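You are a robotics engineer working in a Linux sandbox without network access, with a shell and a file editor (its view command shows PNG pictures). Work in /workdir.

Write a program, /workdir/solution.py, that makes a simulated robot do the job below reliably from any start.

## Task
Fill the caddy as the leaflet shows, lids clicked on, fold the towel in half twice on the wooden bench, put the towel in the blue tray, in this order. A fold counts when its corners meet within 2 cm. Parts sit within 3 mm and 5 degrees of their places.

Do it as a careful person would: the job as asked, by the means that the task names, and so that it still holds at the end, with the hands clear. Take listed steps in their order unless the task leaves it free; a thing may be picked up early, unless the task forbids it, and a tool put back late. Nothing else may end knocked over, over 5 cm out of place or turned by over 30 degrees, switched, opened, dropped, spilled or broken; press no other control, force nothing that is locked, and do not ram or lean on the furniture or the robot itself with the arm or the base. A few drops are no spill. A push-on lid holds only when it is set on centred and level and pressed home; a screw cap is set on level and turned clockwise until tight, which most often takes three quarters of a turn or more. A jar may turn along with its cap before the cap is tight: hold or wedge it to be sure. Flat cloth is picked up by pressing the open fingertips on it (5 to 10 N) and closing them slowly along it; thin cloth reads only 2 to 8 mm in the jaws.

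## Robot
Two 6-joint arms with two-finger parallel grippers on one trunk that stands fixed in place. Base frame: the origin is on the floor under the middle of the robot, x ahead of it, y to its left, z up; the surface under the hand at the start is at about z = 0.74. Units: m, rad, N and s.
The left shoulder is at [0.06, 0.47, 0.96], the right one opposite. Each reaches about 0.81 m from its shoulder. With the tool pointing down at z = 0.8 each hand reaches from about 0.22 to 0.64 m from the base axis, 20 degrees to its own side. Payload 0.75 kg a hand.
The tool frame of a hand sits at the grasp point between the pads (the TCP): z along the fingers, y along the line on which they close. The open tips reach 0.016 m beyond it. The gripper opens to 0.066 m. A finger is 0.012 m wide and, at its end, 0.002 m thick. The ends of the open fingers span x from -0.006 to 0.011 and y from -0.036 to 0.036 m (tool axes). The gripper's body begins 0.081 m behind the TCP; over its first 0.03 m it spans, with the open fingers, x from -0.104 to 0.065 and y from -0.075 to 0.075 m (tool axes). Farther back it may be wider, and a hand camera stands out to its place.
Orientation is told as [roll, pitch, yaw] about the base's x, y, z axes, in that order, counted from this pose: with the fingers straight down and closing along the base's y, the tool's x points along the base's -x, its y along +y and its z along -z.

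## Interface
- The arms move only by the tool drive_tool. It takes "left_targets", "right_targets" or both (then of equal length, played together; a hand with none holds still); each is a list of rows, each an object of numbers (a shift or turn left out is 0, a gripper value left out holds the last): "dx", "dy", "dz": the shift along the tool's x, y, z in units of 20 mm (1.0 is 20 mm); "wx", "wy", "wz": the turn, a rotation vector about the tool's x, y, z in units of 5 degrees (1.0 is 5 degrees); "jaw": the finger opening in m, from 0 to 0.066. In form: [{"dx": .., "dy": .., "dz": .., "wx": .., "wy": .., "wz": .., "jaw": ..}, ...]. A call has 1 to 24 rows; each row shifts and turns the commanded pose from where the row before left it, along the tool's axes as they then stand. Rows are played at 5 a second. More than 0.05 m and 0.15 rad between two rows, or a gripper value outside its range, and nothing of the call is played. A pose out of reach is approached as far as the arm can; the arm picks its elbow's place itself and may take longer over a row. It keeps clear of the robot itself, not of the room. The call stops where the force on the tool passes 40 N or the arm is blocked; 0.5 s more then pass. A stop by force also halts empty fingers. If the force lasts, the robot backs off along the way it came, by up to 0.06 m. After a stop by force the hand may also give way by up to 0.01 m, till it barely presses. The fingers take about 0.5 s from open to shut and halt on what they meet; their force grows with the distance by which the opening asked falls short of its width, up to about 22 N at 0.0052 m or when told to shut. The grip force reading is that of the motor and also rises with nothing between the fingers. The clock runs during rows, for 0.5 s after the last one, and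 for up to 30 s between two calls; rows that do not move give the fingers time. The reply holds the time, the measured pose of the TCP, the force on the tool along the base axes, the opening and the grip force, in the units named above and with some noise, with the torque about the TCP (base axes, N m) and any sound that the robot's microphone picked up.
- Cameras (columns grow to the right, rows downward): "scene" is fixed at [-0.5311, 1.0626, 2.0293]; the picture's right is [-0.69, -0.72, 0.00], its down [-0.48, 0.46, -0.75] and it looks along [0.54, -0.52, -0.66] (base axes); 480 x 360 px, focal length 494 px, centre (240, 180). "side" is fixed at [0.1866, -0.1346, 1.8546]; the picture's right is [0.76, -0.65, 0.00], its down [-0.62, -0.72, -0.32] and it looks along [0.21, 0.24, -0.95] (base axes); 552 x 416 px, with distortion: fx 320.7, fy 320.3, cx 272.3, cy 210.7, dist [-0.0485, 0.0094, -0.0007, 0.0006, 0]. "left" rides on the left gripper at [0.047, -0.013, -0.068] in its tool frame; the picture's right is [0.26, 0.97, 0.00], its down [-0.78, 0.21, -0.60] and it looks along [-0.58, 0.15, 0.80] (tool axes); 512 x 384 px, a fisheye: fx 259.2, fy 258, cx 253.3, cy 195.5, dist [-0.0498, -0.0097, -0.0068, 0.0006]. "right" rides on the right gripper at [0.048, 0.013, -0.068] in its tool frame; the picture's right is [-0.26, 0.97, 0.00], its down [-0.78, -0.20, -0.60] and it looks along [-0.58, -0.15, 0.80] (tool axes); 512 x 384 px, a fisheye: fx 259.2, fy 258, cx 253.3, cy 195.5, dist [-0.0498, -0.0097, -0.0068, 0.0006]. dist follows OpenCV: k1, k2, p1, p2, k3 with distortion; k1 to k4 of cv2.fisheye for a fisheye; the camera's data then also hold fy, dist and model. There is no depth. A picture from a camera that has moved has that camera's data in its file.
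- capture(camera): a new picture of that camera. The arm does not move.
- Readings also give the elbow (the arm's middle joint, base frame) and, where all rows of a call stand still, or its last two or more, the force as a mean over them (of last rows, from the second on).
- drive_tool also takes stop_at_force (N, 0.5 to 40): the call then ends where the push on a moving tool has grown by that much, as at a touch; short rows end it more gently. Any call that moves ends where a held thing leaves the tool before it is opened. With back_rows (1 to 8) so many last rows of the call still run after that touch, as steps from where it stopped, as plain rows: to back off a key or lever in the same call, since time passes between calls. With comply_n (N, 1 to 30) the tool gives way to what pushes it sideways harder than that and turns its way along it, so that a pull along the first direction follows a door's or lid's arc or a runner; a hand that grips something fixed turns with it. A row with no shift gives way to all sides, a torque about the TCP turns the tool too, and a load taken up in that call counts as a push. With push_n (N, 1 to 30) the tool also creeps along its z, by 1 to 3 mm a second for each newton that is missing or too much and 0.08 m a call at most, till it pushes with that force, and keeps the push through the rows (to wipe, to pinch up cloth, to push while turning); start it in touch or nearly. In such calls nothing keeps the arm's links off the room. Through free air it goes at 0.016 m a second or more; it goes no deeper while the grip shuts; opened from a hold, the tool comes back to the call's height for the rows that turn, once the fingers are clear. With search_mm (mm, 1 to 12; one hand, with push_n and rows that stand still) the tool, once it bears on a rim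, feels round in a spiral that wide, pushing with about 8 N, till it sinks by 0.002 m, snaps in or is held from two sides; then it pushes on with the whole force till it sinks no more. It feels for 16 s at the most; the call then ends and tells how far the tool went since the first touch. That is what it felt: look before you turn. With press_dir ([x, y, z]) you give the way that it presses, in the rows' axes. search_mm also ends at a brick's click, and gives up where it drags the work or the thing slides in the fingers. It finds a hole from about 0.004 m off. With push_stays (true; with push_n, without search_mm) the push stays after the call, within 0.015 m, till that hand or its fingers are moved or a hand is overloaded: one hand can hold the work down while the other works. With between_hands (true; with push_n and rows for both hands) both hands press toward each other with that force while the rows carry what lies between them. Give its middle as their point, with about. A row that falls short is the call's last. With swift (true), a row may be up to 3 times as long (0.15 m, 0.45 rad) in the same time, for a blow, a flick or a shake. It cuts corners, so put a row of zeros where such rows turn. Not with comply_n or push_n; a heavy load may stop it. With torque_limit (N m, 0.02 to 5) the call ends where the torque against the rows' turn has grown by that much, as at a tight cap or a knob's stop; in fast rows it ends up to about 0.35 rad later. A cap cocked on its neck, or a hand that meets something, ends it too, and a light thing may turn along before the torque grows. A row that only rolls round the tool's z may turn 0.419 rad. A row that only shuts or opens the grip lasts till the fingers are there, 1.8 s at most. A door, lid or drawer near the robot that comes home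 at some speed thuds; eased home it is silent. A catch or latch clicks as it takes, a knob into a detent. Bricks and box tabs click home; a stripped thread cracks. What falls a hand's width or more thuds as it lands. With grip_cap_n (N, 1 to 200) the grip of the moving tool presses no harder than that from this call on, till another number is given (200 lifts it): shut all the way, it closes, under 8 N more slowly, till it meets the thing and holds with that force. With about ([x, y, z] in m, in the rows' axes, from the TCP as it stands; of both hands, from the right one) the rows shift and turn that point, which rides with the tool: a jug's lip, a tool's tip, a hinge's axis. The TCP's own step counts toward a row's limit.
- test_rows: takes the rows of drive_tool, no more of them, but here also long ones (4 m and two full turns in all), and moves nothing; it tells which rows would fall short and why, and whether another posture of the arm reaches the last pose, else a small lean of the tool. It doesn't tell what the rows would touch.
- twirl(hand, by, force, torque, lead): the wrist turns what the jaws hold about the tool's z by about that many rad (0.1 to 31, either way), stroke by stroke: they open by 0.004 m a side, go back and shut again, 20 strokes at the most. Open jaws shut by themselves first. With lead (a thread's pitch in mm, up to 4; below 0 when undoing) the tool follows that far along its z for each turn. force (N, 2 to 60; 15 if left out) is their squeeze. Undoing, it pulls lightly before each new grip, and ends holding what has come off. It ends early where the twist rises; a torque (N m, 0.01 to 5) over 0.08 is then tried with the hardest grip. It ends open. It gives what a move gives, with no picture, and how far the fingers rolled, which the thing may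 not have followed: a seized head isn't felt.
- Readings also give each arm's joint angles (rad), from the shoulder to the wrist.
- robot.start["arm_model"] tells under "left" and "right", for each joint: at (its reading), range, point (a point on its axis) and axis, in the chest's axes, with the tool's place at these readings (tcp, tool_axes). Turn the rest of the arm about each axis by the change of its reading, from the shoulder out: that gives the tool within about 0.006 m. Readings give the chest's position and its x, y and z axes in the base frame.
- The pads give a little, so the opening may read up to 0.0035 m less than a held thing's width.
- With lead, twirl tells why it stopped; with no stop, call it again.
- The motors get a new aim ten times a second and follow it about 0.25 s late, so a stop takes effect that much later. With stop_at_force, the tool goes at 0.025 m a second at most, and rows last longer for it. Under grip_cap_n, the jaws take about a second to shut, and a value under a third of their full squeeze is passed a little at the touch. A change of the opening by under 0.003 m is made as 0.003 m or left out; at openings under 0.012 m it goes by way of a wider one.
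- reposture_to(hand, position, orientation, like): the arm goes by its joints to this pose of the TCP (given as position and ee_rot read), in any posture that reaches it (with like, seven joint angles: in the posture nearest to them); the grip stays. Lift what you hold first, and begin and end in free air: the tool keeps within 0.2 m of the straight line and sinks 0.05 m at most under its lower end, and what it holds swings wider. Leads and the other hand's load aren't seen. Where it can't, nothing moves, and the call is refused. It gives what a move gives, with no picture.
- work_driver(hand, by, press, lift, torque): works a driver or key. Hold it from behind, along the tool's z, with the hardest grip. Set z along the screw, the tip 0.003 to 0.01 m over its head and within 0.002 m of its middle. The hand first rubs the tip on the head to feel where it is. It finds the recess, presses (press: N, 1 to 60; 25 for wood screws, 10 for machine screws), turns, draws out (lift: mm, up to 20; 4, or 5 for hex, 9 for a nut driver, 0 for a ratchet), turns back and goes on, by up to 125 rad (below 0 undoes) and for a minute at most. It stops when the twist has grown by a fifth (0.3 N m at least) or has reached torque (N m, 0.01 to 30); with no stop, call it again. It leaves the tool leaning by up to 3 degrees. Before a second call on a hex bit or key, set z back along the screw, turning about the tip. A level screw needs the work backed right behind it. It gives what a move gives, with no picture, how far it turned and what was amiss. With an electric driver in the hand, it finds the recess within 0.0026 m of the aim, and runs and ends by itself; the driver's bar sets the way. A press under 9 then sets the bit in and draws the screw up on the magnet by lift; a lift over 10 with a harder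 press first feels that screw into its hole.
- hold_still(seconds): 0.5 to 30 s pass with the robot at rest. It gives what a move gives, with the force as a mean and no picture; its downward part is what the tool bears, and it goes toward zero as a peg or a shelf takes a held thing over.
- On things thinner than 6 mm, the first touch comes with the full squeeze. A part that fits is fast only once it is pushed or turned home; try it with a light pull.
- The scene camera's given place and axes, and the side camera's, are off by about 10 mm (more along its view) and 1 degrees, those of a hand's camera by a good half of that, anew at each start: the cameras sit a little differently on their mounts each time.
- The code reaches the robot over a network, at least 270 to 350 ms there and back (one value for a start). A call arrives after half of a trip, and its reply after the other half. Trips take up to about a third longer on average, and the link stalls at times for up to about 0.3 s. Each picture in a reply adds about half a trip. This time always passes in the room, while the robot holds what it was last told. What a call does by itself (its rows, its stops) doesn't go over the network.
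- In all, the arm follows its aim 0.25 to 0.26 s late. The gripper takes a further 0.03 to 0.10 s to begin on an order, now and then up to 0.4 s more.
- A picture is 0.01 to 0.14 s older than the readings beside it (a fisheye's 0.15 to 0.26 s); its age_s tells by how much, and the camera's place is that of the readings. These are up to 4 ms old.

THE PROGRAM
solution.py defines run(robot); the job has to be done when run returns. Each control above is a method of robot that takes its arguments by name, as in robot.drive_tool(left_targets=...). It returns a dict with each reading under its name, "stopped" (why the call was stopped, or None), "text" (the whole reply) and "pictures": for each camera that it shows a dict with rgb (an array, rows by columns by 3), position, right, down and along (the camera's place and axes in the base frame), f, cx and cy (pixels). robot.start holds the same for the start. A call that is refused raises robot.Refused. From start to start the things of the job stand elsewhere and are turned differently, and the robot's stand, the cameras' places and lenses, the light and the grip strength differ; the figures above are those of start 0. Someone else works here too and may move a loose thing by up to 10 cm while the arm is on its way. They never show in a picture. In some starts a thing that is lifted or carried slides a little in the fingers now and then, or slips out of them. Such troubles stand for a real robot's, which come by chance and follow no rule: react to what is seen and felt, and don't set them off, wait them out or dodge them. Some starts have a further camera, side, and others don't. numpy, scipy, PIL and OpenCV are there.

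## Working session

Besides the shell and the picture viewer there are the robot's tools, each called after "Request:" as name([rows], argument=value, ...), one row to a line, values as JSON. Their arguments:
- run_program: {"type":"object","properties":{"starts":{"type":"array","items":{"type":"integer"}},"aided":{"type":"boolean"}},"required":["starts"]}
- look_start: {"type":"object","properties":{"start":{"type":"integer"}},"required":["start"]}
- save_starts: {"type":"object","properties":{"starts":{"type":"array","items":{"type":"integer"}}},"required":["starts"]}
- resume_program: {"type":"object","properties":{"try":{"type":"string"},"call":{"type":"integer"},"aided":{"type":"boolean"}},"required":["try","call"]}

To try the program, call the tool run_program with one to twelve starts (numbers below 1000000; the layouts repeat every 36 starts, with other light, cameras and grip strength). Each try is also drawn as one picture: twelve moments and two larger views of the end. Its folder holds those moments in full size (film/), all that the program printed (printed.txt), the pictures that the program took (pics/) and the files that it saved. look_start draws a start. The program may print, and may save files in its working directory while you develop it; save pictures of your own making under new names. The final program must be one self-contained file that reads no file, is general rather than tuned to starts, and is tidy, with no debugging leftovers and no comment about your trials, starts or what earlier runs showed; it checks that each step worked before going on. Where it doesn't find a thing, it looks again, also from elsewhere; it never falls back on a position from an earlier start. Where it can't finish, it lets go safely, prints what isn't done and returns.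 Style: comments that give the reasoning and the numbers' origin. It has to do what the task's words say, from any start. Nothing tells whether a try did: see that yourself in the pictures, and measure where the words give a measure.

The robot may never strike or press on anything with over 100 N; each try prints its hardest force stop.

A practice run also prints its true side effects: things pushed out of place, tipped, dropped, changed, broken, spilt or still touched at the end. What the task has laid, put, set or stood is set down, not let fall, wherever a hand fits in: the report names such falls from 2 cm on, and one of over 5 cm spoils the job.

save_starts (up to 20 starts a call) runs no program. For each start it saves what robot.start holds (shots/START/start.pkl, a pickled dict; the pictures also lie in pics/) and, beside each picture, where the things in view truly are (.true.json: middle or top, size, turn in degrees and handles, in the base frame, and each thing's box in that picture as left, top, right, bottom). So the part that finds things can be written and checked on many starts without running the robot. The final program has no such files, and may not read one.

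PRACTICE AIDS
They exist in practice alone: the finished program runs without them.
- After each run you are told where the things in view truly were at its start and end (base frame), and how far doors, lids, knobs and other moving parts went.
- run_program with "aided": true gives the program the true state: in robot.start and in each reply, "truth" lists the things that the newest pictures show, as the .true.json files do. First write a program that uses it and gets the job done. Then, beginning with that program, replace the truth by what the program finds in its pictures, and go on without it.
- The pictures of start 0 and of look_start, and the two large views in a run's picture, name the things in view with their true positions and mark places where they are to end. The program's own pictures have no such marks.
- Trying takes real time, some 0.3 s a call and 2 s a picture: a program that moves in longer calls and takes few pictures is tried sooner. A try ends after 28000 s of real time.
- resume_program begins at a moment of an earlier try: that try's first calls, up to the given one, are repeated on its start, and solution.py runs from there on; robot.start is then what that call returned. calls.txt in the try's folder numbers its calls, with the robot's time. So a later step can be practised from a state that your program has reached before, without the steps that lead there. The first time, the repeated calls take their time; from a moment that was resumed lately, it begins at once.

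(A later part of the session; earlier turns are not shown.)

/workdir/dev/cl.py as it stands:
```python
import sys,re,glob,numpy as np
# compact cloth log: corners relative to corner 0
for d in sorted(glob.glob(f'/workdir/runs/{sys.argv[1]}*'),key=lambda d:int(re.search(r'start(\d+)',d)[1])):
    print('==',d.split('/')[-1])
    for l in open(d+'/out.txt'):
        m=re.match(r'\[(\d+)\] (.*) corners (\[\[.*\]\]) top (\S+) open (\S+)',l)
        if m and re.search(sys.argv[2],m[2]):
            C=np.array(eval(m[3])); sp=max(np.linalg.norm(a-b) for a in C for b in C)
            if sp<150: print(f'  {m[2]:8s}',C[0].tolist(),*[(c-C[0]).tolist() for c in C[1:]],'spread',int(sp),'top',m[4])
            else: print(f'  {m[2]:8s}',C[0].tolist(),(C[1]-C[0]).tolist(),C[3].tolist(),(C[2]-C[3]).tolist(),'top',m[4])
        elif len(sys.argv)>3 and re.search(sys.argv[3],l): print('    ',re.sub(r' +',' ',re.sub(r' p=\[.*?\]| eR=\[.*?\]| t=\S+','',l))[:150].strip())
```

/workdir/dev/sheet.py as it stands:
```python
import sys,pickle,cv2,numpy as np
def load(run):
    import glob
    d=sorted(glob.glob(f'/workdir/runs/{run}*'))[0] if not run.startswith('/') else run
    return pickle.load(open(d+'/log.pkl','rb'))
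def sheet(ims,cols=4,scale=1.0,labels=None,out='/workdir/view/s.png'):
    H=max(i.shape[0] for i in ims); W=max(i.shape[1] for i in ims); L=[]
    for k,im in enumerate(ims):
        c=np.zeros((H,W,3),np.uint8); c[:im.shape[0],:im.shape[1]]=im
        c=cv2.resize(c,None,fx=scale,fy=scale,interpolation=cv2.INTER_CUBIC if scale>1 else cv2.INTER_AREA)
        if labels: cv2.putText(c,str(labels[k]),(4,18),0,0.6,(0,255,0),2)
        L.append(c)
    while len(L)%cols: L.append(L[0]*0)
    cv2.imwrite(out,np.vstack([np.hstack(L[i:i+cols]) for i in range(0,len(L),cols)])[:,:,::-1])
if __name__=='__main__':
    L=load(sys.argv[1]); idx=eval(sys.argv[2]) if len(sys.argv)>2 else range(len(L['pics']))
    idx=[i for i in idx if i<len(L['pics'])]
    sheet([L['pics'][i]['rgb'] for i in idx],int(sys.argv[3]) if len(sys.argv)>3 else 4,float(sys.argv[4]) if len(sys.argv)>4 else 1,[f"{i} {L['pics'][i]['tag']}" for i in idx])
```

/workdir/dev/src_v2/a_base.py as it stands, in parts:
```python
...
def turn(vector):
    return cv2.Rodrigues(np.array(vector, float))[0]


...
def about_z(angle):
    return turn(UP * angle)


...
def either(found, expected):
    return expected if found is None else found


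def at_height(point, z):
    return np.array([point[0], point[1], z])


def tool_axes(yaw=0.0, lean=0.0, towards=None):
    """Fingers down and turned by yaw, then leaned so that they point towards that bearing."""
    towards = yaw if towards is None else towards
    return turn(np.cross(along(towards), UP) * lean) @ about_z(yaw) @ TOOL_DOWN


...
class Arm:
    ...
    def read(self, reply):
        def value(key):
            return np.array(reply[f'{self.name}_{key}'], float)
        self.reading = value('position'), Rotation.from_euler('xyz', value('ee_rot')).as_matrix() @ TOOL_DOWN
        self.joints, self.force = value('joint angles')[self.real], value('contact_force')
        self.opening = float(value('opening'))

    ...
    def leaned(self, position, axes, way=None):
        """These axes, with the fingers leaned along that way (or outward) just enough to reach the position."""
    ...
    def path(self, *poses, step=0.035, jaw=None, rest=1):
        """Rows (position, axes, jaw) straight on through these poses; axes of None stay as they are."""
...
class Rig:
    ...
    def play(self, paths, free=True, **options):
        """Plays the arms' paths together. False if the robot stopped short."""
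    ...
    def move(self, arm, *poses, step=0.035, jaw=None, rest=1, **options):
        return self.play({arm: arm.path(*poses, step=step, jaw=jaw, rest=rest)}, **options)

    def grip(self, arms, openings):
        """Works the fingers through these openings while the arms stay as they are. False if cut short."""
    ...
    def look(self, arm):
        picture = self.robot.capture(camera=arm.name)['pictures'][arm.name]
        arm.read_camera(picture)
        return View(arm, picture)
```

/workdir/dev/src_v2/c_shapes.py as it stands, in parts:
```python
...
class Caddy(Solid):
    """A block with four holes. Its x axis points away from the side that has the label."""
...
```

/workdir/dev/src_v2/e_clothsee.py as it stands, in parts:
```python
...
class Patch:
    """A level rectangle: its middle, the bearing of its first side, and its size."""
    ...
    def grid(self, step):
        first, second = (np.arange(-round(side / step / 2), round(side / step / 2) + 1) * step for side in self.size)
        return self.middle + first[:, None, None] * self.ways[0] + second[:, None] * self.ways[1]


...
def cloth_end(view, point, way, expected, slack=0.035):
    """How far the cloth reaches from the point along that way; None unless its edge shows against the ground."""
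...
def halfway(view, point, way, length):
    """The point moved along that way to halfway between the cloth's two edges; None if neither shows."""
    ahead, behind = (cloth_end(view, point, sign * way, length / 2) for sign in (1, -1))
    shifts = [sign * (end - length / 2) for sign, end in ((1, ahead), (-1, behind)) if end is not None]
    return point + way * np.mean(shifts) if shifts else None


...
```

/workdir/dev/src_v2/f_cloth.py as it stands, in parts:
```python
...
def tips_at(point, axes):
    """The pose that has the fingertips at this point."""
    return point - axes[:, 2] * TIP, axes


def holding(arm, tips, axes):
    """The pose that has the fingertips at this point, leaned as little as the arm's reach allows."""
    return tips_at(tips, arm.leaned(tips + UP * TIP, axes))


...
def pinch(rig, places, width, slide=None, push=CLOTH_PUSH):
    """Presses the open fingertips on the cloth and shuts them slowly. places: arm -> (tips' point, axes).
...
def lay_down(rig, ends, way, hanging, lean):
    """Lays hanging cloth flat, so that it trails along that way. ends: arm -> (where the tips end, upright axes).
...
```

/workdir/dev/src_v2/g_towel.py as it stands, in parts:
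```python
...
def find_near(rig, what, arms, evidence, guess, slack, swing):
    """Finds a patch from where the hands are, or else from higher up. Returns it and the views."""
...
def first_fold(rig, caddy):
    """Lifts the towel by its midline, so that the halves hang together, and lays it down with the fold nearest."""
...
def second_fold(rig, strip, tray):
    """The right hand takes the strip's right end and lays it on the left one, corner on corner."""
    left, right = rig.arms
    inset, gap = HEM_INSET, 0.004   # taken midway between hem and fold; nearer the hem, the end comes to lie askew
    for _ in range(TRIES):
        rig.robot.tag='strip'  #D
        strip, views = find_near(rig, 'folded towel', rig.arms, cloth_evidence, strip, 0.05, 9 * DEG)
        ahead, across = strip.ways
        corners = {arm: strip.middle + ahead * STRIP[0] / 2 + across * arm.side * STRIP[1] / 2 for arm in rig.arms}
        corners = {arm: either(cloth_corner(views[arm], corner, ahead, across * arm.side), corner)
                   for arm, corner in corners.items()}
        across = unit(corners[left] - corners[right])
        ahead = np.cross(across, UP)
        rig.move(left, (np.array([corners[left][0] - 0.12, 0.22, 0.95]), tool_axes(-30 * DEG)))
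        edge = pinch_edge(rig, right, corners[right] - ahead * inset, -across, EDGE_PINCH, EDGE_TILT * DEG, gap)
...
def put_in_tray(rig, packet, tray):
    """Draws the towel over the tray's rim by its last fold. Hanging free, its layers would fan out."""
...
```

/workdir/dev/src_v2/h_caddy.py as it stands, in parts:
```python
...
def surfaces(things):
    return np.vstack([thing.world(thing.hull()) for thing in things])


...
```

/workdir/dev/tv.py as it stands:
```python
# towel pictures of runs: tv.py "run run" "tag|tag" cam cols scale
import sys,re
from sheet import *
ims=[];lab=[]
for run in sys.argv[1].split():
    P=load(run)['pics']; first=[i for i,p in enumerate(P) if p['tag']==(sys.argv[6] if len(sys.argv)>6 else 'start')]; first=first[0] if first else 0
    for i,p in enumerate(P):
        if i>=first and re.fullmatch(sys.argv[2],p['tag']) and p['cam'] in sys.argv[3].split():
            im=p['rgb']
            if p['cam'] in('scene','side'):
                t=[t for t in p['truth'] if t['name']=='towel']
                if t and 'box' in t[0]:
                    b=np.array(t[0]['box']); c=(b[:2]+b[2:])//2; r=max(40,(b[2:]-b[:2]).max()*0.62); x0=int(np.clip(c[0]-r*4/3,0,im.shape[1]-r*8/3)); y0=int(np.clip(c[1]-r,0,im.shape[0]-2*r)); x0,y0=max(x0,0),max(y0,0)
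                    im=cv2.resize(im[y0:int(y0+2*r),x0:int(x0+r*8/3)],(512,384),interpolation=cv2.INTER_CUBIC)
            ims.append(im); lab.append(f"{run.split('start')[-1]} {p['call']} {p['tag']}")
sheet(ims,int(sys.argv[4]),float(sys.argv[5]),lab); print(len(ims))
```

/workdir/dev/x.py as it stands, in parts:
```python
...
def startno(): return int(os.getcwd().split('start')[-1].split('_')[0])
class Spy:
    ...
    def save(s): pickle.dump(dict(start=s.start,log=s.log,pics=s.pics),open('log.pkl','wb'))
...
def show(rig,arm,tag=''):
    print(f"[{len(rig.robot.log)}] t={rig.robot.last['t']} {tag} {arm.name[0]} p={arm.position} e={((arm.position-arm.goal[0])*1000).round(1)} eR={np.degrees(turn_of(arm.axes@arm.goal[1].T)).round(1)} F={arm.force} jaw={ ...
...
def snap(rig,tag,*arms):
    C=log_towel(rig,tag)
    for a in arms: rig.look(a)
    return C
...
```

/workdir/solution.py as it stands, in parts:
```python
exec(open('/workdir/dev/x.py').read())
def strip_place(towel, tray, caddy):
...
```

```bash
cd /workdir; grep -h "^ST" runs/044_*/out.txt | sort -k4,4n -k6,6n | sed 's/^ST //; s/top0 0.7/t/'
```

```text
l in 15 W 36 P 11 dy 0 jaw 2.3 2.3 top 12 bot 12 -0 upper 11 3 roll -0.1 t59
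l in 15 W 36 P 17 dy 0 jaw 4.9 2.4 top 15 bot -0 -0 upper 0 -0 roll -0.1 t75
l in 15 W 44 P 11 dy 0 jaw 2.7 2.3 top 10 bot 0 1 upper 20 32 roll 0.2 t7
l in 15 W 44 P 11 dy 0 jaw 3.7 3.7 top 45 bot 16 12 upper 21 12 roll -0.1 t83
l in 15 W 44 P 17 dy 0 jaw 4.0 3.8 top 22 bot -3 28 upper -3 22 roll 0.2 t79
l in 15 W 44 P 7 dy 14 jaw 2.4 2.4 top 15 bot 22 -0 upper 28 -0 roll -0.5 t71
l in 15 W 52 P 7 dy 14 jaw 11.0 11.0 top 16 bot 17 11 upper 16 18 roll 0.1 t62
l in 15 W 62 P 7 dy 14 jaw 3.0 3.0 top 45 bot 17 29 upper 25 30 roll 0.3 t71
l in 30 W 36 P 7 dy 0 jaw 2.5 2.3 top 15 bot 0 -0 upper 0 3 roll -0.1 t62
l in 30 W 36 P 7 dy 14 jaw 2.3 2.3 top 27 bot -1 -1 upper -1 -1 roll 0.0 t88
l in 30 W 44 P 11 dy 0 jaw 3.0 3.0 top 16 bot 10 1 upper 9 1 roll -0.5 t64
l in 30 W 44 P 17 dy 14 jaw 3.8 3.5 top 33 bot 15 16 upper 14 22 roll 0.0 t66
l in 30 W 44 P 7 dy 14 jaw 2.6 2.4 top 22 bot -1 -1 upper -2 -2 roll -0.3 t74
l in 30 W 52 P 11 dy 0 jaw 2.3 2.3 top 14 bot 8 9 upper 24 22 roll -0.2 t56
l in 30 W 62 P 11 dy 0 jaw 8.6 8.2 top 20 bot 24 26 upper 35 27 roll 0.0 t57
l in 30 W 62 P 17 dy 0 jaw 12.0 3.7 top 40 bot 12 36 upper 21 35 roll 0.1 t62
l in 45 W 36 P 17 dy 0 jaw 8.4 8.0 top 15 bot 6 10 upper 27 39 roll 0.6 t57
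l in 45 W 36 P 7 dy 0 jaw 2.2 2.2 top 25 bot 0 -3 upper 0 -2 roll 0.2 t79
l in 45 W 36 P 7 dy 0 jaw 2.3 2.3 top 18 bot 0 -1 upper 0 -1 roll 0.4 t73
l in 45 W 36 P 7 dy 14 jaw 5.5 2.2 top 17 bot 0 -0 upper 12 -2 roll -0.0 t76
l in 45 W 44 P 17 dy 0 jaw 7.1 3.2 top 36 bot 0 5 upper 0 16 roll -0.1 t94
l in 45 W 52 P 11 dy 14 jaw 11.7 11.5 top 15 bot 5 13 upper 5 15 roll -0.1 t61
l in 45 W 52 P 7 dy 0 jaw 3.9 3.9 top 31 bot 23 13 upper 27 13 roll -0.1 t61
l in 45 W 62 P 7 dy 0 jaw 4.5 4.4 top 22 bot 18 9 upper 26 20 roll 0.1 t69
l in 60 W 36 P 11 dy 0 jaw 5.1 2.1 top 17 bot 6 6 upper 13 4 roll -0.1 t63
l in 60 W 36 P 17 dy 0 jaw 3.1 2.9 top 16 bot 23 19 upper 24 19 roll -0.0 t56
l in 60 W 44 P 11 dy 0 jaw 8.3 2.8 top 42 bot 0 2 upper 1 15 roll -0.1 t91
l in 60 W 44 P 7 dy 0 jaw 2.7 2.7 top 35 bot 10 1 upper 23 28 roll -0.4 t66
l in 60 W 52 P 17 dy 0 jaw 2.3 2.3 top 24 bot 12 -1 upper 18 -4 roll -0.0 t64
l in 60 W 62 P 11 dy 0 jaw 2.3 2.1 top 26 bot 17 -0 upper 28 2 roll -0.2 t7
l in 60 W 62 P 17 dy 0 jaw 3.4 3.2 top 39 bot 15 20 upper 23 20 roll -0.1 t7
l in 60 W 62 P 7 dy 0 jaw 3.9 3.9 top 30 bot 16 23 upper 29 19 roll 0.0 t59
l in 80 W 36 P 11 dy 14 jaw 2.3 2.1 top 24 bot 4 5 upper 20 11 roll -0.3 t6
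r in 80 W 36 P 7 dy 0 jaw 2.2 2.2 top 23 bot 0 -0 upper 0 -0 roll 0.4 t74
l in 80 W 44 P 11 dy 0 jaw 2.3 2.3 top 25 bot 16 2 upper 18 1 roll -0.2 t64
l in 80 W 44 P 17 dy 0 jaw 8.2 3.5 top 22 bot 11 14 upper 23 14 roll 0.2 t63
r in 80 W 44 P 17 dy 0 jaw 6.8 2.7 top 21 bot 4 4 upper 5 4 roll 0.1 t7
l in 80 W 52 P 11 dy 0 jaw 7.8 3.0 top 33 bot 32 17 upper 31 17 roll -0.3 t6
l in 80 W 52 P 17 dy 14 jaw 2.6 2.5 top 28 bot 24 17 upper 31 19 roll 0.1 t56
r in 80 W 52 P 7 dy 0 jaw 2.1 2.1 top 31 bot 0 3 upper 0 16 roll -0.3 t78
l in 80 W 62 P 7 dy 0 jaw 4.6 3.3 top 41 bot 19 13 upper 19 17 roll 0.1 t68
l in 80 W 62 P 7 dy 0 jaw 9.9 9.7 top 28 bot 26 20 upper 27 34 roll 0.2 t58
l in 80 W 62 P 7 dy 14 jaw 10.2 10.2 top 30 bot 22 20 upper 28 23 roll 0.3 t57
r in 80 W 62 P 11 dy 0 jaw 3.6 3.6 top 32 bot 9 25 upper 14 26 roll 0.0 t7
r in 80 W 62 P 17 dy 0 jaw 3.0 3.0 top 51 bot -2 22 upper -1 27 roll 0.2 t91
r in 80 W 62 P 17 dy 0 jaw 3.5 3.5 top 27 bot 26 10 upper 22 10 roll 0.3 t68
r in 80 W 62 P 7 dy 0 jaw 6.2 5.1 top 39 bot 10 23 upper 13 25 roll 0.1 t79
r in 80 W 62 P 7 dy 14 jaw 8.0 7.6 top 37 bot 11 -0 upper 14 -0 roll 0.8 t75
r in 95 W 36 P 17 dy 0 jaw 2.3 2.3 top 29 bot 4 -1 upper 3 7 roll 0.2 t64
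r in 95 W 36 P 17 dy 14 jaw 29.2 3.0 top 11 bot 10 5 upper 9 11 roll 0.7 t67
r in 95 W 36 P 7 dy 0 jaw 9.1 4.7 top 27 bot 5 7 upper 9 9 roll -0.5 t78
r in 95 W 44 P 17 dy 0 jaw 2.9 2.8 top 19 bot 2 12 upper 4 11 roll 0.0 t65
r in 95 W 44 P 7 dy 0 jaw 3.5 3.5 top 45 bot -1 15 upper 3 15 roll 0.0 t91
r in 95 W 52 P 17 dy 0 jaw 2.3 2.3 top 19 bot 1 -0 upper 1 1 roll -0.0 t67
r in 95 W 62 P 11 dy 14 jaw 3.5 3.5 top 26 bot -1 14 upper -4 18 roll 0.2 t7
r in 95 W 62 P 7 dy 14 jaw 3.5 3.5 top 30 bot 11 1 upper 13 1 roll 0.3 t8
r in 110 W 36 P 11 dy 14 jaw 3.0 2.5 top 18 bot 10 -0 upper 15 -0 roll 0.3 t79
r in 110 W 36 P 17 dy 0 jaw 4.0 3.7 top 24 bot 4 2 upper 4 1 roll 0.3 t74
r in 110 W 36 P 7 dy 14 jaw 7.6 6.4 top 21 bot 0 8 upper 0 5 roll 0.5 t74
r in 110 W 36 P 7 dy 14 jaw 8.7 7.6 top 20 bot 3 5 upper 3 6 roll -0.1 t7
r in 110 W 52 P 17 dy 14 jaw 3.5 3.2 top 25 bot 0 19 upper 0 11 roll -0.2 t72
r in 110 W 62 P 17 dy 0 jaw 2.7 2.3 top 16 bot -5 20 upper 5 21 roll -0.1 t71
r in 110 W 62 P 17 dy 14 jaw 7.8 7.0 top 43 bot 12 9 upper 13 13 roll -0.1 t78
r in 110 W 62 P 7 dy 0 jaw 3.0 3.0 top 23 bot 11 13 upper 14 9 roll 0.1 t7
r in 125 W 36 P 11 dy 0 jaw 2.0 2.0 top 16 bot -0 -2 upper -2 -3 roll 0.3 t69
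r in 125 W 36 P 7 dy 0 jaw 3.0 2.3 top 21 bot 4 2 upper 2 3 roll 0.1 t73
r in 125 W 36 P 7 dy 0 jaw 5.3 4.8 top 37 bot 1 1 upper 1 1 roll 0.3 t8
r in 125 W 36 P 7 dy 0 jaw 7.8 7.7 top 15 bot -1 -0 upper -1 -0 roll 0.3 t75
r in 125 W 44 P 7 dy 0 jaw 2.1 2.1 top 24 bot -1 3 upper -2 3 roll -0.4 t7
r in 125 W 52 P 17 dy 0 jaw 9.0 3.5 top 28 bot 6 2 upper 5 3 roll 0.3 t72
r in 125 W 52 P 7 dy 14 jaw 7.4 3.2 top 41 bot 9 10 upper 10 11 roll 0.4 t85
r in 125 W 62 P 17 dy 0 jaw 6.0 5.5 top 30 bot 0 16 upper 0 17 roll 0.1 t72
r in 140 W 36 P 17 dy 0 jaw 6.5 1.9 top 16 bot 3 -0 upper -0 1 roll 0.3 t72
r in 140 W 36 P 7 dy 0 jaw 2.2 2.2 top 18 bot 0 3 upper 1 3 roll -0.1 t75
r in 140 W 44 P 11 dy 0 jaw 0.0 0.0 top 15 bot 0 -0 upper 0 -0 roll 0.1 t76
r in 140 W 44 P 11 dy 14 jaw 3.1 3.1 top 20 bot 8 -1 upper 5 -1 roll 0.1 t78
r in 140 W 44 P 17 dy 0 jaw 2.5 2.4 top 12 bot 4 -0 upper 4 2 roll -0.2 t73
r in 140 W 52 P 11 dy 0 jaw 8.0 7.1 top 19 bot 1 0 upper -0 0 roll 0.2 t65
r in 140 W 52 P 11 dy 14 jaw 5.3 4.6 top 46 bot 5 13 upper 5 11 roll 0.3 t91
r in 140 W 62 P 7 dy 0 jaw 3.7 3.7 top 31 bot 11 6 upper 11 1 roll 0.3 t74
```

```bash
cd /workdir; cat > dev/sol_mid.py <<'E'
exec(open('/workdir/dev/x.py').read())
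def strip_place(towel, tray, caddy):
    right = tray.grid(0.01)[..., 1].max() + 0.015 + TOWEL[1] / 2
    left = surfaces([caddy])[:, 1].min() - 0.02 - TOWEL[1] / 2
    y = np.clip(0.04, right, left) if right < left else (left + right) / 2
    return np.array([0.302, y, BENCH_Z])
def mid2(rig,strip,tray,W,insets,press):
    left,right=rig.arms
    rig.robot.tag='strip'
    strip, views = find_near(rig, 'folded towel', rig.arms, cloth_evidence, strip, 0.05, 9 * DEG)
    ahead, across = strip.ways
    points={}
    for arm,other in ((left,right),(right,left)):
        rig.play({arm: arm.path(holding(arm, at_height(strip.middle + ahead*0.02+across*arm.side*0.03, 0.93), TOOL_DOWN), rest=2),
                  other: other.path(holding(other, at_height(strip.middle + across*other.side*0.2, 0.93), TOOL_DOWN))})
        rig.robot.tag='high2'
        view=rig.look(arm)
        point=strip.middle
        print(arm.name,'ends',[cloth_end(view,point,s*across,.23) for s in(1,-1)],[cloth_end(view,point,s*ahead,.08) for s in(1,-1)])
        point=either(halfway(view,point,across,STRIP[1]),point); point=either(halfway(view,point,ahead,STRIP[0]),point)
        points[arm]=point+ahead*(STRIP[0]/2-insets[arm.name])
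    axes={left:left.leaned(at_height(points[left],BENCH_Z+TIP),tool_axes(strip.bearing),ahead)}
    lean=math.acos(-axes[left][2,2])
    axes[right]=tool_axes(strip.bearing,min(40*DEG,lean+33*DEG))
    print('points',points[left],points[right],'lean',lean/DEG)
    rig.move(right,holding(right,at_height(points[right],0.80),axes[right]),jaw=W,rest=2)
    ok=pinch(rig,{right:(points[right],axes[right])},W)
    print('first jaw',right.opening); snap(rig,'held1')
    if not ok: return
    level=right.goal[0][2]+right.goal[1][2,2]*TIP-0.02
    aside=turn(np.cross(across,UP)*20*DEG)
    axes[right]=aside@axes[right]
    rig.move(right,tips_at(at_height(points[right],level+0.006),axes[right]),step=0.01)
    rig.move(left,tips_at(at_height(points[left]+across*0.08+ahead*0.01,0.86),axes[left]),tips_at(at_height(points[left]+ahead*0.005,0.80),axes[left]),jaw=0.056,rest=2)
    rig.robot.tag='low2'; rig.look(left)
    if press:
        pinch(rig,{left:(points[left],axes[left])},0.040,push=6)
    else:
        rig.move(left,tips_at(at_height(points[left],BENCH_Z+0.02),axes[left]),step=0.012)
        rig.move(left,tips_at(at_height(points[left],BENCH_Z+0.007),axes[left]),step=0.005,free=False)
        show(rig,left,'clamp')
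        rig.grip([left],[*np.arange(0.05,0,-0.005),0,0,0])
    print('two jaw',left.opening,right.opening); snap(rig,'held',left,right)
    half=np.linalg.norm(points[left]-points[right])/2-0.001
    mid=(points[left]+points[right])/2
    axes={arm:about_z(-strip.bearing)@axes[arm] for arm in rig.arms}
    end=np.array([mid[0],-0.09,BENCH_Z])
    rig.play({arm: arm.path(holding(arm,at_height(mid+AHEAD*arm.side*half,0.80),axes[arm]),holding(arm,at_height(mid+AHEAD*arm.side*half+[0,0.02,0],0.90),axes[arm]),step=0.012,rest=0) for arm in rig.arms})
    print('up jaw',left.opening,right.opening)
    lay_down(rig,{arm:(end+AHEAD*arm.side*half,axes[arm]) for arm in rig.arms},np.array([0,1.,0]),0.21,0)
    rig.play({left:left.path((np.array([0.38,0.25,0.97]),TOOL_DOWN),jaw=OPEN),right:right.path((right.goal[0]+UP*0.03,None),(right.goal[0]+UP*0.1,None),holding(right,at_height(end+[-0.02,0.04,0],0.92),TOOL_DOWN),jaw=OPEN,rest=2)})
    snap(rig,'fold 2',right)
    return Patch(np.array([strip.middle[0],end[1]+0.095,0.744]),0,PACKET)
def run(robot):
    global PACKET_PINCH,PACKET_TILT
    sp=Spy(robot); rig=Rig(sp); n=startno()
    t=[t for t in robot.start['truth'] if 'caddy' in t['name']]
    caddy=Caddy(at_height(t[0]['centre'],.74),about_z((t[0]['yaw']+90)*DEG)) if t else Caddy([0.35,0.4,.74])
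    W=0.046; insets=dict(left=0.018,right=[0.090,0.104][n//2%2]); press=n%2; print('VAR',W,insets,press)
    PACKET_PINCH,PACKET_TILT=0.038,-3
    try:
        strip,tray=first_fold(rig,caddy); packet=mid2(rig,strip,tray,W,insets,press)
        #if packet: put_in_tray(rig,packet,tray)
    finally: sp.save()
E
cp dev/sol_mid.py solution.py
```

```text
(no output)
```

Request:
run_program(starts=[84,85,86,87,88,89,90,91], aided=true)

```text
start 84: the program ran to its end; ended at 145 s after 66 calls; force stops 0; side effects: none; picture: runs/045_start84/film.png
truly, at the start (base frame, m): topping caddy middle [0.33, 0.365, 0.755], turned -96.0 degrees; syrup bottle middle [0.433, 0.57, 0.799], turned 118.0 degrees; oil bottle middle [0.586, 0.399, 0.799], turned -176.0 degrees; sugar shaker middle [0.578, 0.47, 0.772], turned 111.0 degrees; cocoa shaker middle [0.659, 0.399, 0.772], turned 175.0 degrees; bottle lid middle [0.553, 0.531, 0.757], turned 92.0 degrees; bottle lid middle [0.645, 0.511, 0.757], turned 141.0 degrees; shaker lid middle [0.475, 0.349, 0.747], turned 81.0 degrees; shaker lid middle [0.453, 0.484, 0.747], turned 155.0 degrees; towel middle [0.46, 0.046, 0.741], its own corners [[0.288, -0.183, 0.741], [0.605, -0.195, 0.741], [0.625, 0.266, 0.741], [0.309, 0.279, 0.743]], 100% lying open; wooden bench top [0.56, 0.05, 0.74], turned -90.0 degrees; blue tray top [0.415, -0.315, 0.745], turned -90.0 degrees; blue tray middle [0.415, -0.315, 0.755], turned -90.0 degrees; topping set leaflet middle [0.765, 0.039, 0.873], turned -100.0 degrees
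truly, at the end (base frame, m): topping caddy middle [0.33, 0.365, 0.755], turned -96.0 degrees; syrup bottle middle [0.433, 0.57, 0.799], turned 118.0 degrees; oil bottle middle [0.586, 0.399, 0.799], turned -176.0 degrees; sugar shaker middle [0.578, 0.47, 0.772], turned 111.0 degrees; cocoa shaker middle [0.659, 0.399, 0.772], turned 175.0 degrees; bottle lid middle [0.553, 0.531, 0.757], turned 92.0 degrees; bottle lid middle [0.645, 0.511, 0.757], turned 141.0 degrees; shaker lid middle [0.475, 0.349, 0.747], turned 81.0 degrees; shaker lid middle [0.453, 0.484, 0.747], turned 155.0 degrees; towel middle [0.378, 0.002, 0.746], its own corners [[0.478, 0.098, 0.741], [0.445, 0.001, 0.741], [0.469, 0.094, 0.744], [0.457, 0.112, 0.741]], 29% lying open; wooden bench top [0.56, 0.05, 0.74], turned -90.0 degrees; blue tray top [0.415, -0.315, 0.745], turned -90.0 degrees; blue tray middle [0.415, -0.315, 0.755], turned -90.0 degrees; topping set leaflet middle [0.765, 0.039, 0.873], turned -100.0 degrees

start 85: the program ran to its end; ended at 183 s after 95 calls; force stops 0; side effects: none; picture: runs/045_start85/film.png
truly, at the start (base frame, m): topping caddy middle [0.33, 0.331, 0.755], turned -93.0 degrees; syrup bottle middle [0.556, 0.423, 0.799], turned 130.0 degrees; oil bottle middle [0.536, 0.333, 0.799], turned -5.0 degrees; sugar shaker middle [0.644, 0.312, 0.772], turned 138.0 degrees; cocoa shaker middle [0.443, 0.445, 0.772], turned 108.0 degrees; bottle lid middle [0.592, 0.504, 0.757], turned 90.0 degrees; bottle lid middle [0.525, 0.276, 0.757], turned -73.0 degrees; shaker lid middle [0.416, 0.518, 0.747], turned 128.0 degrees; shaker lid middle [0.75, 0.415, 0.747], turned -46.0 degrees; towel middle [0.452, 0.004, 0.741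], its own corners [[0.286, -0.229, 0.741], [0.604, -0.233, 0.741], [0.611, 0.229, 0.741], [0.294, 0.232, 0.743]], 100% lying open; wooden bench top [0.56, 0.0, 0.74], turned -90.0 degrees; blue tray top [0.415, -0.365, 0.745], turned -90.0 degrees; blue tray middle [0.415, -0.365, 0.755], turned -90.0 degrees; topping set leaflet middle [0.775, 0.047, 0.873], turned -90.0 degrees
truly, at the end (base frame, m): topping caddy middle [0.33, 0.331, 0.755], turned -93.0 degrees; syrup bottle middle [0.556, 0.423, 0.799], turned 130.0 degrees; oil bottle middle [0.536, 0.333, 0.799], turned -5.0 degrees; sugar shaker middle [0.644, 0.312, 0.772], turned 138.0 degrees; cocoa shaker middle [0.443, 0.445, 0.772], turned 108.0 degrees; bottle lid middle [0.592, 0.504, 0.757], turned 90.0 degrees; bottle lid middle [0.525, 0.276, 0.757], turned -73.0 degrees; shaker lid middle [0.416, 0.518, 0.747], turned 128.0 degrees; shaker lid middle [0.75, 0.415, 0.747], turned -46.0 degrees; towel middle [0.367, 0.005, 0.747], its own corners [[0.456, 0.112, 0.741], [0.41, 0.117, 0.741], [0.455, 0.107, 0.744], [0.451, 0.103, 0.743]], 25% lying open; wooden bench top [0.56, 0.0, 0.74], turned -90.0 degrees; blue tray top [0.415, -0.365, 0.745], turned -90.0 degrees; blue tray middle [0.415, -0.365, 0.755], turned -90.0 degrees; topping set leaflet middle [0.775, 0.047, 0.873], turned -90.0 degrees

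start 86: the program ran to its end; ended at 132 s after 66 calls; force stops 0; side effects: none; picture: runs/045_start86/film.png
truly, at the start (base frame, m): topping caddy middle [0.382, 0.345, 0.755], turned -90.0 degrees; syrup bottle middle [0.469, 0.53, 0.799], turned 178.0 degrees; oil bottle middle [0.76, 0.368, 0.799], turned -123.0 degrees; sugar shaker middle [0.554, 0.474, 0.772], turned 30.0 degrees; cocoa shaker middle [0.592, 0.276, 0.772], turned 137.0 degrees; bottle lid middle [0.621, 0.542, 0.757], turned 48.0 degrees; bottle lid middle [0.678, 0.386, 0.757], turned -85.0 degrees; shaker lid middle [0.578, 0.36, 0.747], turned -102.0 degrees; shaker lid middle [0.503, 0.364, 0.747], turned 42.0 degrees; towel middle [0.519, -0.004, 0.741], its own corners [[0.362, -0.243, 0.741], [0.679, -0.235, 0.741], [0.67, 0.226, 0.741], [0.353, 0.218, 0.743]], 100% lying open; wooden bench top [0.61, 0.0, 0.74], turned -90.0 degrees; blue tray top [0.465, -0.365, 0.745], turned -90.0 degrees; blue tray middle [0.465, -0.365, 0.755], turned -90.0 degrees
truly, at the end (base frame, m): topping caddy middle [0.382, 0.345, 0.755], turned -90.0 degrees; syrup bottle middle [0.469, 0.53, 0.799], turned 178.0 degrees; oil bottle middle [0.76, 0.368, 0.799], turned -123.0 degrees; sugar shaker middle [0.554, 0.474, 0.772], turned 30.0 degrees; cocoa shaker middle [0.592, 0.276, 0.772], turned 137.0 degrees; bottle lid middle [0.621, 0.542, 0.757], turned 48.0 degrees; bottle lid middle [0.678, 0.386, 0.757], turned -85.0 degrees; shaker lid middle [0.578, 0.36, 0.747], turned -102.0 degrees; shaker lid middle [0.503, 0.364, 0.747], turned 42.0 degrees; towel middle [0.377, -0.001, 0.748], its own corners [[0.459, 0.126, 0.741], [0.472, 0.06, 0.744], [0.451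, 0.099, 0.744], [0.448, 0.096, 0.743]], 28% lying open; wooden bench top [0.61, 0.0, 0.74], turned -90.0 degrees; blue tray top [0.465, -0.365, 0.745], turned -90.0 degrees; blue tray middle [0.465, -0.365, 0.755], turned -90.0 degrees

start 87: the program ran to its end; ended at 140 s after 69 calls; force stops 0; side effects: none; picture: runs/045_start87/film.png
truly, at the start (base frame, m): topping caddy middle [0.325, 0.448, 0.755], turned -98.0 degrees; syrup bottle middle [0.672, 0.39, 0.799], turned -124.0 degrees; oil bottle middle [0.606, 0.315, 0.799], turned 103.0 degrees; sugar shaker middle [0.412, 0.592, 0.772], turned -36.0 degrees; cocoa shaker middle [0.658, 0.511, 0.772], turned -104.0 degrees; bottle lid middle [0.438, 0.326, 0.757], turned 146.0 degrees; bottle lid middle [0.448, 0.445, 0.757], turned -27.0 degrees; shaker lid middle [0.521, 0.329, 0.747], turned 93.0 degrees; shaker lid middle [0.573, 0.467, 0.747], turned 134.0 degrees; towel middle [0.452, 0.054, 0.741], its own corners [[0.286, -0.179, 0.741], [0.604, -0.183, 0.741], [0.611, 0.279, 0.741], [0.294, 0.282, 0.743]], 100% lying open; wooden bench top [0.56, 0.05, 0.74], turned -90.0 degrees; blue tray top [0.415, -0.315, 0.745], turned -90.0 degrees
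truly, at the end (base frame, m): topping caddy middle [0.325, 0.448, 0.755], turned -98.0 degrees; syrup bottle middle [0.672, 0.39, 0.799], turned -124.0 degrees; oil bottle middle [0.606, 0.315, 0.799], turned 103.0 degrees; sugar shaker middle [0.412, 0.592, 0.772], turned -36.0 degrees; cocoa shaker middle [0.658, 0.511, 0.772], turned -104.0 degrees; bottle lid middle [0.438, 0.326, 0.757], turned 146.0 degrees; bottle lid middle [0.448, 0.445, 0.757], turned -27.0 degrees; shaker lid middle [0.521, 0.329, 0.747], turned 93.0 degrees; shaker lid middle [0.573, 0.467, 0.747], turned 134.0 degrees; towel middle [0.347, 0.02, 0.754], its own corners [[0.354, 0.039, 0.745], [0.371, 0.071, 0.742], [0.448, 0.124, 0.741], [0.349, 0.168, 0.741]], 30% lying open; wooden bench top [0.56, 0.05, 0.74], turned -90.0 degrees; blue tray top [0.415, -0.315, 0.745], turned -90.0 degrees; blue tray middle [0.415, -0.315, 0.755], turned -90.0 degrees; topping set leaflet middle [0.789, 0.067, 0.873], turned -90.0 degrees

start 88: the program ran to its end; ended at 129 s after 66 calls; force stops 0; side effects: none; picture: runs/045_start88/film.png
truly, at the start (base frame, m): topping caddy middle [0.395, 0.37, 0.755], turned -77.0 degrees; syrup bottle middle [0.595, 0.538, 0.799], turned 3.0 degrees; oil bottle middle [0.717, 0.369, 0.799], turned 130.0 degrees; sugar shaker middle [0.703, 0.517, 0.772], turned -125.0 degrees; cocoa shaker middle [0.546, 0.349, 0.772], turned 0.0 degrees; bottle lid middle [0.618, 0.34, 0.757], turned -84.0 degrees; bottle lid middle [0.348, 0.501, 0.757], turned 111.0 degrees; shaker lid middle [0.699, 0.28, 0.747], turned -5.0 degrees; shaker lid middle [0.636, 0.431, 0.747], turned 26.0 degrees; towel middle [0.483, 0.011, 0.741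], its own corners [[0.318, -0.223, 0.741], [0.635, -0.225, 0.741], [0.641, 0.236, 0.741], [0.324, 0.239, 0.743]], 100% lying open; wooden bench top [0.61, 0.0, 0.74], turned -90.0 degrees; blue tray top [0.465, -0.365, 0.745], turned -90.0 degrees; blue tray middle [0.465, -0.365, 0.755], turned -90.0 degrees
truly, at the end (base frame, m): topping caddy middle [0.395, 0.37, 0.755], turned -77.0 degrees; syrup bottle middle [0.595, 0.538, 0.799], turned 3.0 degrees; oil bottle middle [0.717, 0.369, 0.799], turned 130.0 degrees; sugar shaker middle [0.703, 0.517, 0.772], turned -125.0 degrees; cocoa shaker middle [0.546, 0.349, 0.772], turned 0.0 degrees; bottle lid middle [0.618, 0.34, 0.757], turned -84.0 degrees; bottle lid middle [0.348, 0.501, 0.757], turned 111.0 degrees; shaker lid middle [0.699, 0.28, 0.747], turned -5.0 degrees; shaker lid middle [0.636, 0.431, 0.747], turned 26.0 degrees; towel middle [0.375, 0.001, 0.745], its own corners [[0.473, 0.111, 0.741], [0.474, 0.077, 0.741], [0.454, 0.107, 0.743], [0.428, 0.116, 0.743]], 29% lying open; wooden bench top [0.61, 0.0, 0.74], turned -90.0 degrees; blue tray top [0.465, -0.365, 0.745], turned -90.0 degrees; blue tray middle [0.465, -0.365, 0.755], turned -90.0 degrees

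start 89: the program ran to its end; ended at 127 s after 69 calls; force stops 0; side effects: none; picture: runs/045_start89/film.png
truly, at the start (base frame, m): topping caddy middle [0.373, 0.384, 0.755], turned -82.0 degrees; syrup bottle middle [0.605, 0.284, 0.799], turned -15.0 degrees; oil bottle middle [0.589, 0.557, 0.799], turned -166.0 degrees; sugar shaker middle [0.513, 0.429, 0.772], turned -67.0 degrees; cocoa shaker middle [0.497, 0.338, 0.772], turned -167.0 degrees; bottle lid middle [0.439, 0.496, 0.757], turned -174.0 degrees; bottle lid middle [0.701, 0.42, 0.757], turned 179.0 degrees; shaker lid middle [0.627, 0.463, 0.747], turned -107.0 degrees; shaker lid middle [0.684, 0.34, 0.747], turned 74.0 degrees; towel middle [0.518, -0.002, 0.741], its own corners [[0.361, -0.241, 0.741], [0.678, -0.233, 0.741], [0.669, 0.228, 0.741], [0.352, 0.221, 0.743]], 100% lying open; wooden bench top [0.61, 0.0, 0.74], turned -90.0 degrees; blue tray top [0.465, -0.365, 0.745], turned -90.0 degrees
truly, at the end (base frame, m): topping caddy middle [0.373, 0.384, 0.755], turned -82.0 degrees; syrup bottle middle [0.605, 0.284, 0.799], turned -15.0 degrees; oil bottle middle [0.589, 0.557, 0.799], turned -166.0 degrees; sugar shaker middle [0.513, 0.429, 0.772], turned -67.0 degrees; cocoa shaker middle [0.497, 0.338, 0.772], turned -167.0 degrees; bottle lid middle [0.439, 0.496, 0.757], turned -174.0 degrees; bottle lid middle [0.701, 0.42, 0.757], turned 179.0 degrees; shaker lid middle [0.627, 0.463, 0.747], turned -107.0 degrees; shaker lid middle [0.684, 0.34, 0.747], turned 74.0 degrees; towel middle [0.329, 0.026, 0.741], its own corners [[0.339, 0.027, 0.741], [0.417, 0.016, 0.742], [0.456, 0.097, 0.741], [0.273, 0.132, 0.629]], 30% lying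 open; wooden bench top [0.61, 0.0, 0.74], turned -90.0 degrees; blue tray top [0.465, -0.365, 0.745], turned -90.0 degrees; blue tray middle [0.465, -0.365, 0.755], turned -90.0 degrees

start 90: the program ran to its end; ended at 139 s after 66 calls; force stops 0; side effects: none; picture: runs/045_start90/film.png
truly, at the start (base frame, m): topping caddy middle [0.435, 0.334, 0.755], turned -86.0 degrees; syrup bottle middle [0.592, 0.48, 0.799], turned 63.0 degrees; oil bottle middle [0.637, 0.365, 0.799], turned -122.0 degrees; sugar shaker middle [0.791, 0.429, 0.772], turned -93.0 degrees; cocoa shaker middle [0.504, 0.49, 0.772], turned 132.0 degrees; bottle lid middle [0.651, 0.255, 0.757], turned 74.0 degrees; bottle lid middle [0.749, 0.311, 0.757], turned -79.0 degrees; shaker lid middle [0.563, 0.359, 0.747], turned -31.0 degrees; shaker lid middle [0.359, 0.503, 0.747], turned -33.0 degrees; towel middle [0.47, 0.021, 0.741], its own corners [[0.309, -0.215, 0.741], [0.626, -0.213, 0.741], [0.625, 0.249, 0.741], [0.308, 0.246, 0.743]], 100% lying open; wooden bench top [0.61, 0.0, 0.74], turned -90.0 degrees; blue tray top [0.465, -0.365, 0.745], turned -90.0 degrees; blue tray middle [0.465, -0.365, 0.755], turned -90.0 degrees
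truly, at the end (base frame, m): topping caddy middle [0.435, 0.334, 0.755], turned -86.0 degrees; syrup bottle middle [0.592, 0.48, 0.799], turned 63.0 degrees; oil bottle middle [0.637, 0.365, 0.799], turned -122.0 degrees; sugar shaker middle [0.791, 0.429, 0.772], turned -93.0 degrees; cocoa shaker middle [0.504, 0.49, 0.772], turned 132.0 degrees; bottle lid middle [0.651, 0.255, 0.757], turned 74.0 degrees; bottle lid middle [0.749, 0.311, 0.757], turned -79.0 degrees; shaker lid middle [0.563, 0.359, 0.747], turned -31.0 degrees; shaker lid middle [0.359, 0.503, 0.747], turned -33.0 degrees; towel middle [0.364, -0.003, 0.746], its own corners [[0.434, 0.115, 0.741], [0.446, 0.065, 0.742], [0.453, 0.106, 0.741], [0.428, 0.116, 0.742]], 27% lying open; wooden bench top [0.61, 0.0, 0.74], turned -90.0 degrees; blue tray top [0.465, -0.365, 0.745], turned -90.0 degrees; blue tray middle [0.465, -0.365, 0.755], turned -90.0 degrees

start 91: the program ran to its end; ended at 134 s after 69 calls; force stops 0; side effects: none; picture: runs/045_start91/film.png
truly, at the start (base frame, m): topping caddy middle [0.329, 0.375, 0.755], turned -96.0 degrees; syrup bottle middle [0.61, 0.355, 0.799], turned 179.0 degrees; oil bottle middle [0.757, 0.495, 0.799], turned -17.0 degrees; sugar shaker middle [0.678, 0.307, 0.772], turned 10.0 degrees; cocoa shaker middle [0.486, 0.393, 0.772], turned 5.0 degrees; bottle lid middle [0.662, 0.441, 0.757], turned 15.0 degrees; bottle lid middle [0.595, 0.447, 0.757], turned 157.0 degrees; shaker lid middle [0.3, 0.545, 0.747], turned 77.0 degrees; shaker lid middle [0.515, 0.494, 0.747], turned -96.0 degrees; towel middle [0.492, 0.062, 0.741], its own corners [[0.35, -0.186, 0.741], [0.666, -0.159, 0.741], [0.629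, 0.301, 0.741], [0.313, 0.274, 0.743]], 100% lying open; wooden bench top [0.56, 0.05, 0.74], turned -90.0 degrees; blue tray top [0.415, -0.315, 0.745], turned -90.0 degrees; blue tray middle [0.415, -0.315, 0.755], turned -90.0 degrees; topping set leaflet middle [0.773, 0.016, 0.873], turned -84.0 degrees
truly, at the end (base frame, m): topping caddy middle [0.329, 0.375, 0.755], turned -96.0 degrees; syrup bottle middle [0.61, 0.355, 0.799], turned 179.0 degrees; oil bottle middle [0.757, 0.495, 0.799], turned -17.0 degrees; sugar shaker middle [0.678, 0.307, 0.772], turned 10.0 degrees; cocoa shaker middle [0.486, 0.393, 0.772], turned 5.0 degrees; bottle lid middle [0.662, 0.441, 0.757], turned 15.0 degrees; bottle lid middle [0.595, 0.447, 0.757], turned 157.0 degrees; shaker lid middle [0.3, 0.545, 0.747], turned 77.0 degrees; shaker lid middle [0.515, 0.494, 0.747], turned -96.0 degrees; towel middle [0.373, 0.043, 0.75], its own corners [[0.394, 0.038, 0.741], [0.499, 0.091, 0.742], [0.484, 0.104, 0.742], [0.348, 0.191, 0.741]], 30% lying open; wooden bench top [0.56, 0.05, 0.74], turned -90.0 degrees; blue tray top [0.415, -0.315, 0.745], turned -90.0 degrees; blue tray middle [0.415, -0.315, 0.755], turned -90.0 degrees; topping set leaflet middle [0.773, 0.016, 0.873], turned -84.0 degrees
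```

```bash
cd /workdir; python dev/cl.py 045 "fold|held|up|tray" "VAR|(first|two|up) jaw|point|STOP|short|clamp"; cd dev; python tv.py "045_start84 045_start85 045_start86 045_start87 045_start88 045_start89 045_start90 045_start91" "fold 2|low2" "left right" 4 0.7
```

```text
== 045_start84
     VAR 0.046 {'left': 0.018, 'right': 0.09} 0
  fold 1   [420, -194, 741] [8, 3, 0] [439, 266, 741] [3, 5, 2] top 0.756
     points [0.4286 0.0421 0.742 ] [0.3585 0.0415 0.742 ] lean 0.0
     first jaw 0.0022
  held1    [415, -187, 742] [12, 13, 0] [433, 256, 741] [3, -1, 1] top 0.776
     [51] clamp l e=[-0.1 -0.5 0.8] F=[ 1.5 -0.9 2.8] jaw=0.056
     two jaw 0.0038 0.0022
  held     [437, -167, 742] [22, 34, -1] [437, 254, 741] [17, -16, 0] top 0.776
     up jaw 0.0038 0.0022
  fold 2   [478, 98, 741] [-33, -97, 0] [-9, -4, 3] [-21, 14, 0] spread 111 top 0.771
== 045_start85
     VAR 0.046 {'left': 0.018, 'right': 0.09} 1
  fold 1   [422, -227, 741] [8, 3, 0] [444, 233, 741] [3, 4, 1] top 0.756
     points [0.4336 0.0121 0.742 ] [0.3577 0.0156 0.742 ] lean 3.0000000000000444
     first jaw 0.0035
  held1    [415, -208, 742] [9, 8, 0] [441, 209, 741] [3, 4, 2] top 0.785
     two jaw 0.0027 0.0034
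  held     [423, -183, 741] [6, 5, 1] [443, 207, 741] [7, 1, 2] top 0.785
     up jaw 0.0026 0.0034
  fold 2   [456, 112, 741] [-46, 5, 0] [-1, -5, 3] [-5, -9, 2] spread 46 top 0.772
== 045_start86
     VAR 0.046 {'left': 0.018, 'right': 0.104} 0
  fold 1   [433, -210, 741] [6, 5, 0] [435, 251, 741] [2, 5, 1] top 0.756
     points [0.4335 0.0305 0.742 ] [0.3465 0.034 0.742 ] lean 0.0
     first jaw 0.0019
  held1    [429, -209, 742] [9, 15, 0] [426, 232, 741] [1, 4, 2] top 0.774
     [51] clamp l e=[-0. 1.9 -2.1] F=[-3.6 5.7 2. ] jaw=0.056
     two jaw 0.0032 0.0019
  held     [445, -197, 741] [20, 34, 0] [439, 224, 741] [7, -3, 1] top 0.773
     up jaw 0.0032 0.0019
  fold 2   [459, 126, 741] [13, -66, 3] [-8, -27, 3] [-11, -30, 2] spread 67 top 0.765
== 045_start87
     VAR 0.046 {'left': 0.018, 'right': 0.104} 1
  fold 1   [432, -193, 741] [6, 6, 1] [440, 267, 741] [-1, 6, 1] top 0.756
     points [0.4324 0.0355 0.742 ] [0.3457 0.0473 0.742 ] lean 0.0
     first jaw 0.0022
  held1    [423, -186, 742] [8, 16, 0] [433, 257, 741] [-1, 2, 1] top 0.773
     two jaw 0.0022 0.0022
  held     [421, -183, 742] [11, 19, -1] [433, 259, 741] [24, -16, 0] top 0.774
     up jaw 0.0022 0.0022
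  fold 2   [354, 39, 745] [17, 32, -3] [94, 85, -4] [-5, 129, -4] spread 129 top 0.79
== 045_start88
     VAR 0.046 {'left': 0.018, 'right': 0.09} 0
  fold 1   [437, -189, 741] [5, 5, 1] [431, 270, 741] [0, 7, 1] top 0.756
     points [0.4325 0.0455 0.742 ] [0.3575 0.0485 0.742 ] lean 0.0
     first jaw 0.0027
  held1    [431, -178, 742] [6, 7, 0] [426, 250, 741] [1, 5, 1] top 0.785
     [51] clamp l e=[ 0.6 0.2 -0.6] F=[ 0.3 -0.6 2.3] jaw=0.056
     two jaw 0.0035 0.0025
  held     [442, -163, 742] [8, 15, 0] [426, 251, 741] [16, -7, 1] top 0.778
     up jaw 0.0035 0.0025
  fold 2   [473, 111, 741] [1, -34, 0] [-19, -4, 2] [-45, 5, 2] spread 60 top 0.762
== 045_start89
     VAR 0.046 {'left': 0.018, 'right': 0.09} 1
  fold 1   [422, -199, 741] [8, 5, 0] [427, 263, 741] [1, 4, 1] top 0.756
     points [0.4305 0.0455 0.742 ] [0.3555 0.036 0.742 ] lean 0.0
     first jaw 0.0018
  held1    [419, -193, 742] [9, 11, 0] [420, 252, 741] [2, -3, 1] top 0.775
     two jaw 0.0022 0.0018
  held     [431, -178, 742] [17, 26, -1] [421, 253, 741] [28, -23, 0] top 0.773
     up jaw 0.0022 0.0018
  fold 2   [339, 27, 741] [78, -11, 1] [273, 132, 629] [183, -35, 112] top 0.769
== 045_start90
     VAR 0.046 {'left': 0.018, 'right': 0.104} 0
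  fold 1   [431, -224, 741] [8, 4, 0] [440, 237, 741] [1, 5, 1] top 0.757
     points [0.4345 0.0141 0.742 ] [0.3475 0.0146 0.742 ] lean 4.999999999999992
     first jaw 0.0049
  held1    [416, -206, 742] [8, 9, 0] [432, 216, 741] [1, 5, 1] top 0.789
     [51] clamp l e=[-1.4 2.6 -1.9] F=[-10. 11.8 5.1] jaw=0.0559
     two jaw 0.0034 0.0048
  held     [432, -191, 742] [9, 14, 0] [431, 219, 741] [14, -7, 1] top 0.782
     up jaw 0.0034 0.0048
  fold 2   [434, 115, 741] [12, -50, 1] [19, -9, 0] [-6, 1, 1] spread 54 top 0.774
== 045_start91
     VAR 0.046 {'left': 0.018, 'right': 0.104} 1
  fold 1   [437, -192, 741] [8, 4, 0] [443, 269, 741] [2, 4, 2] top 0.756
     points [0.4415 0.0449 0.742 ] [0.3605 0.0439 0.742 ] lean 0.0
     first jaw 0.0022
  held1    [434, -184, 742] [9, 11, 0] [438, 260, 741] [2, -1, 1] top 0.773
     two jaw 0.0094 0.0022
  held     [434, -180, 742] [24, 33, -1] [440, 265, 741] [20, -16, 0] top 0.781
     up jaw 0.0092 0.0022
  fold 2   [394, 38, 741] [105, 53, 1] [348, 191, 741] [136, -87, 1] top 0.788
16
```

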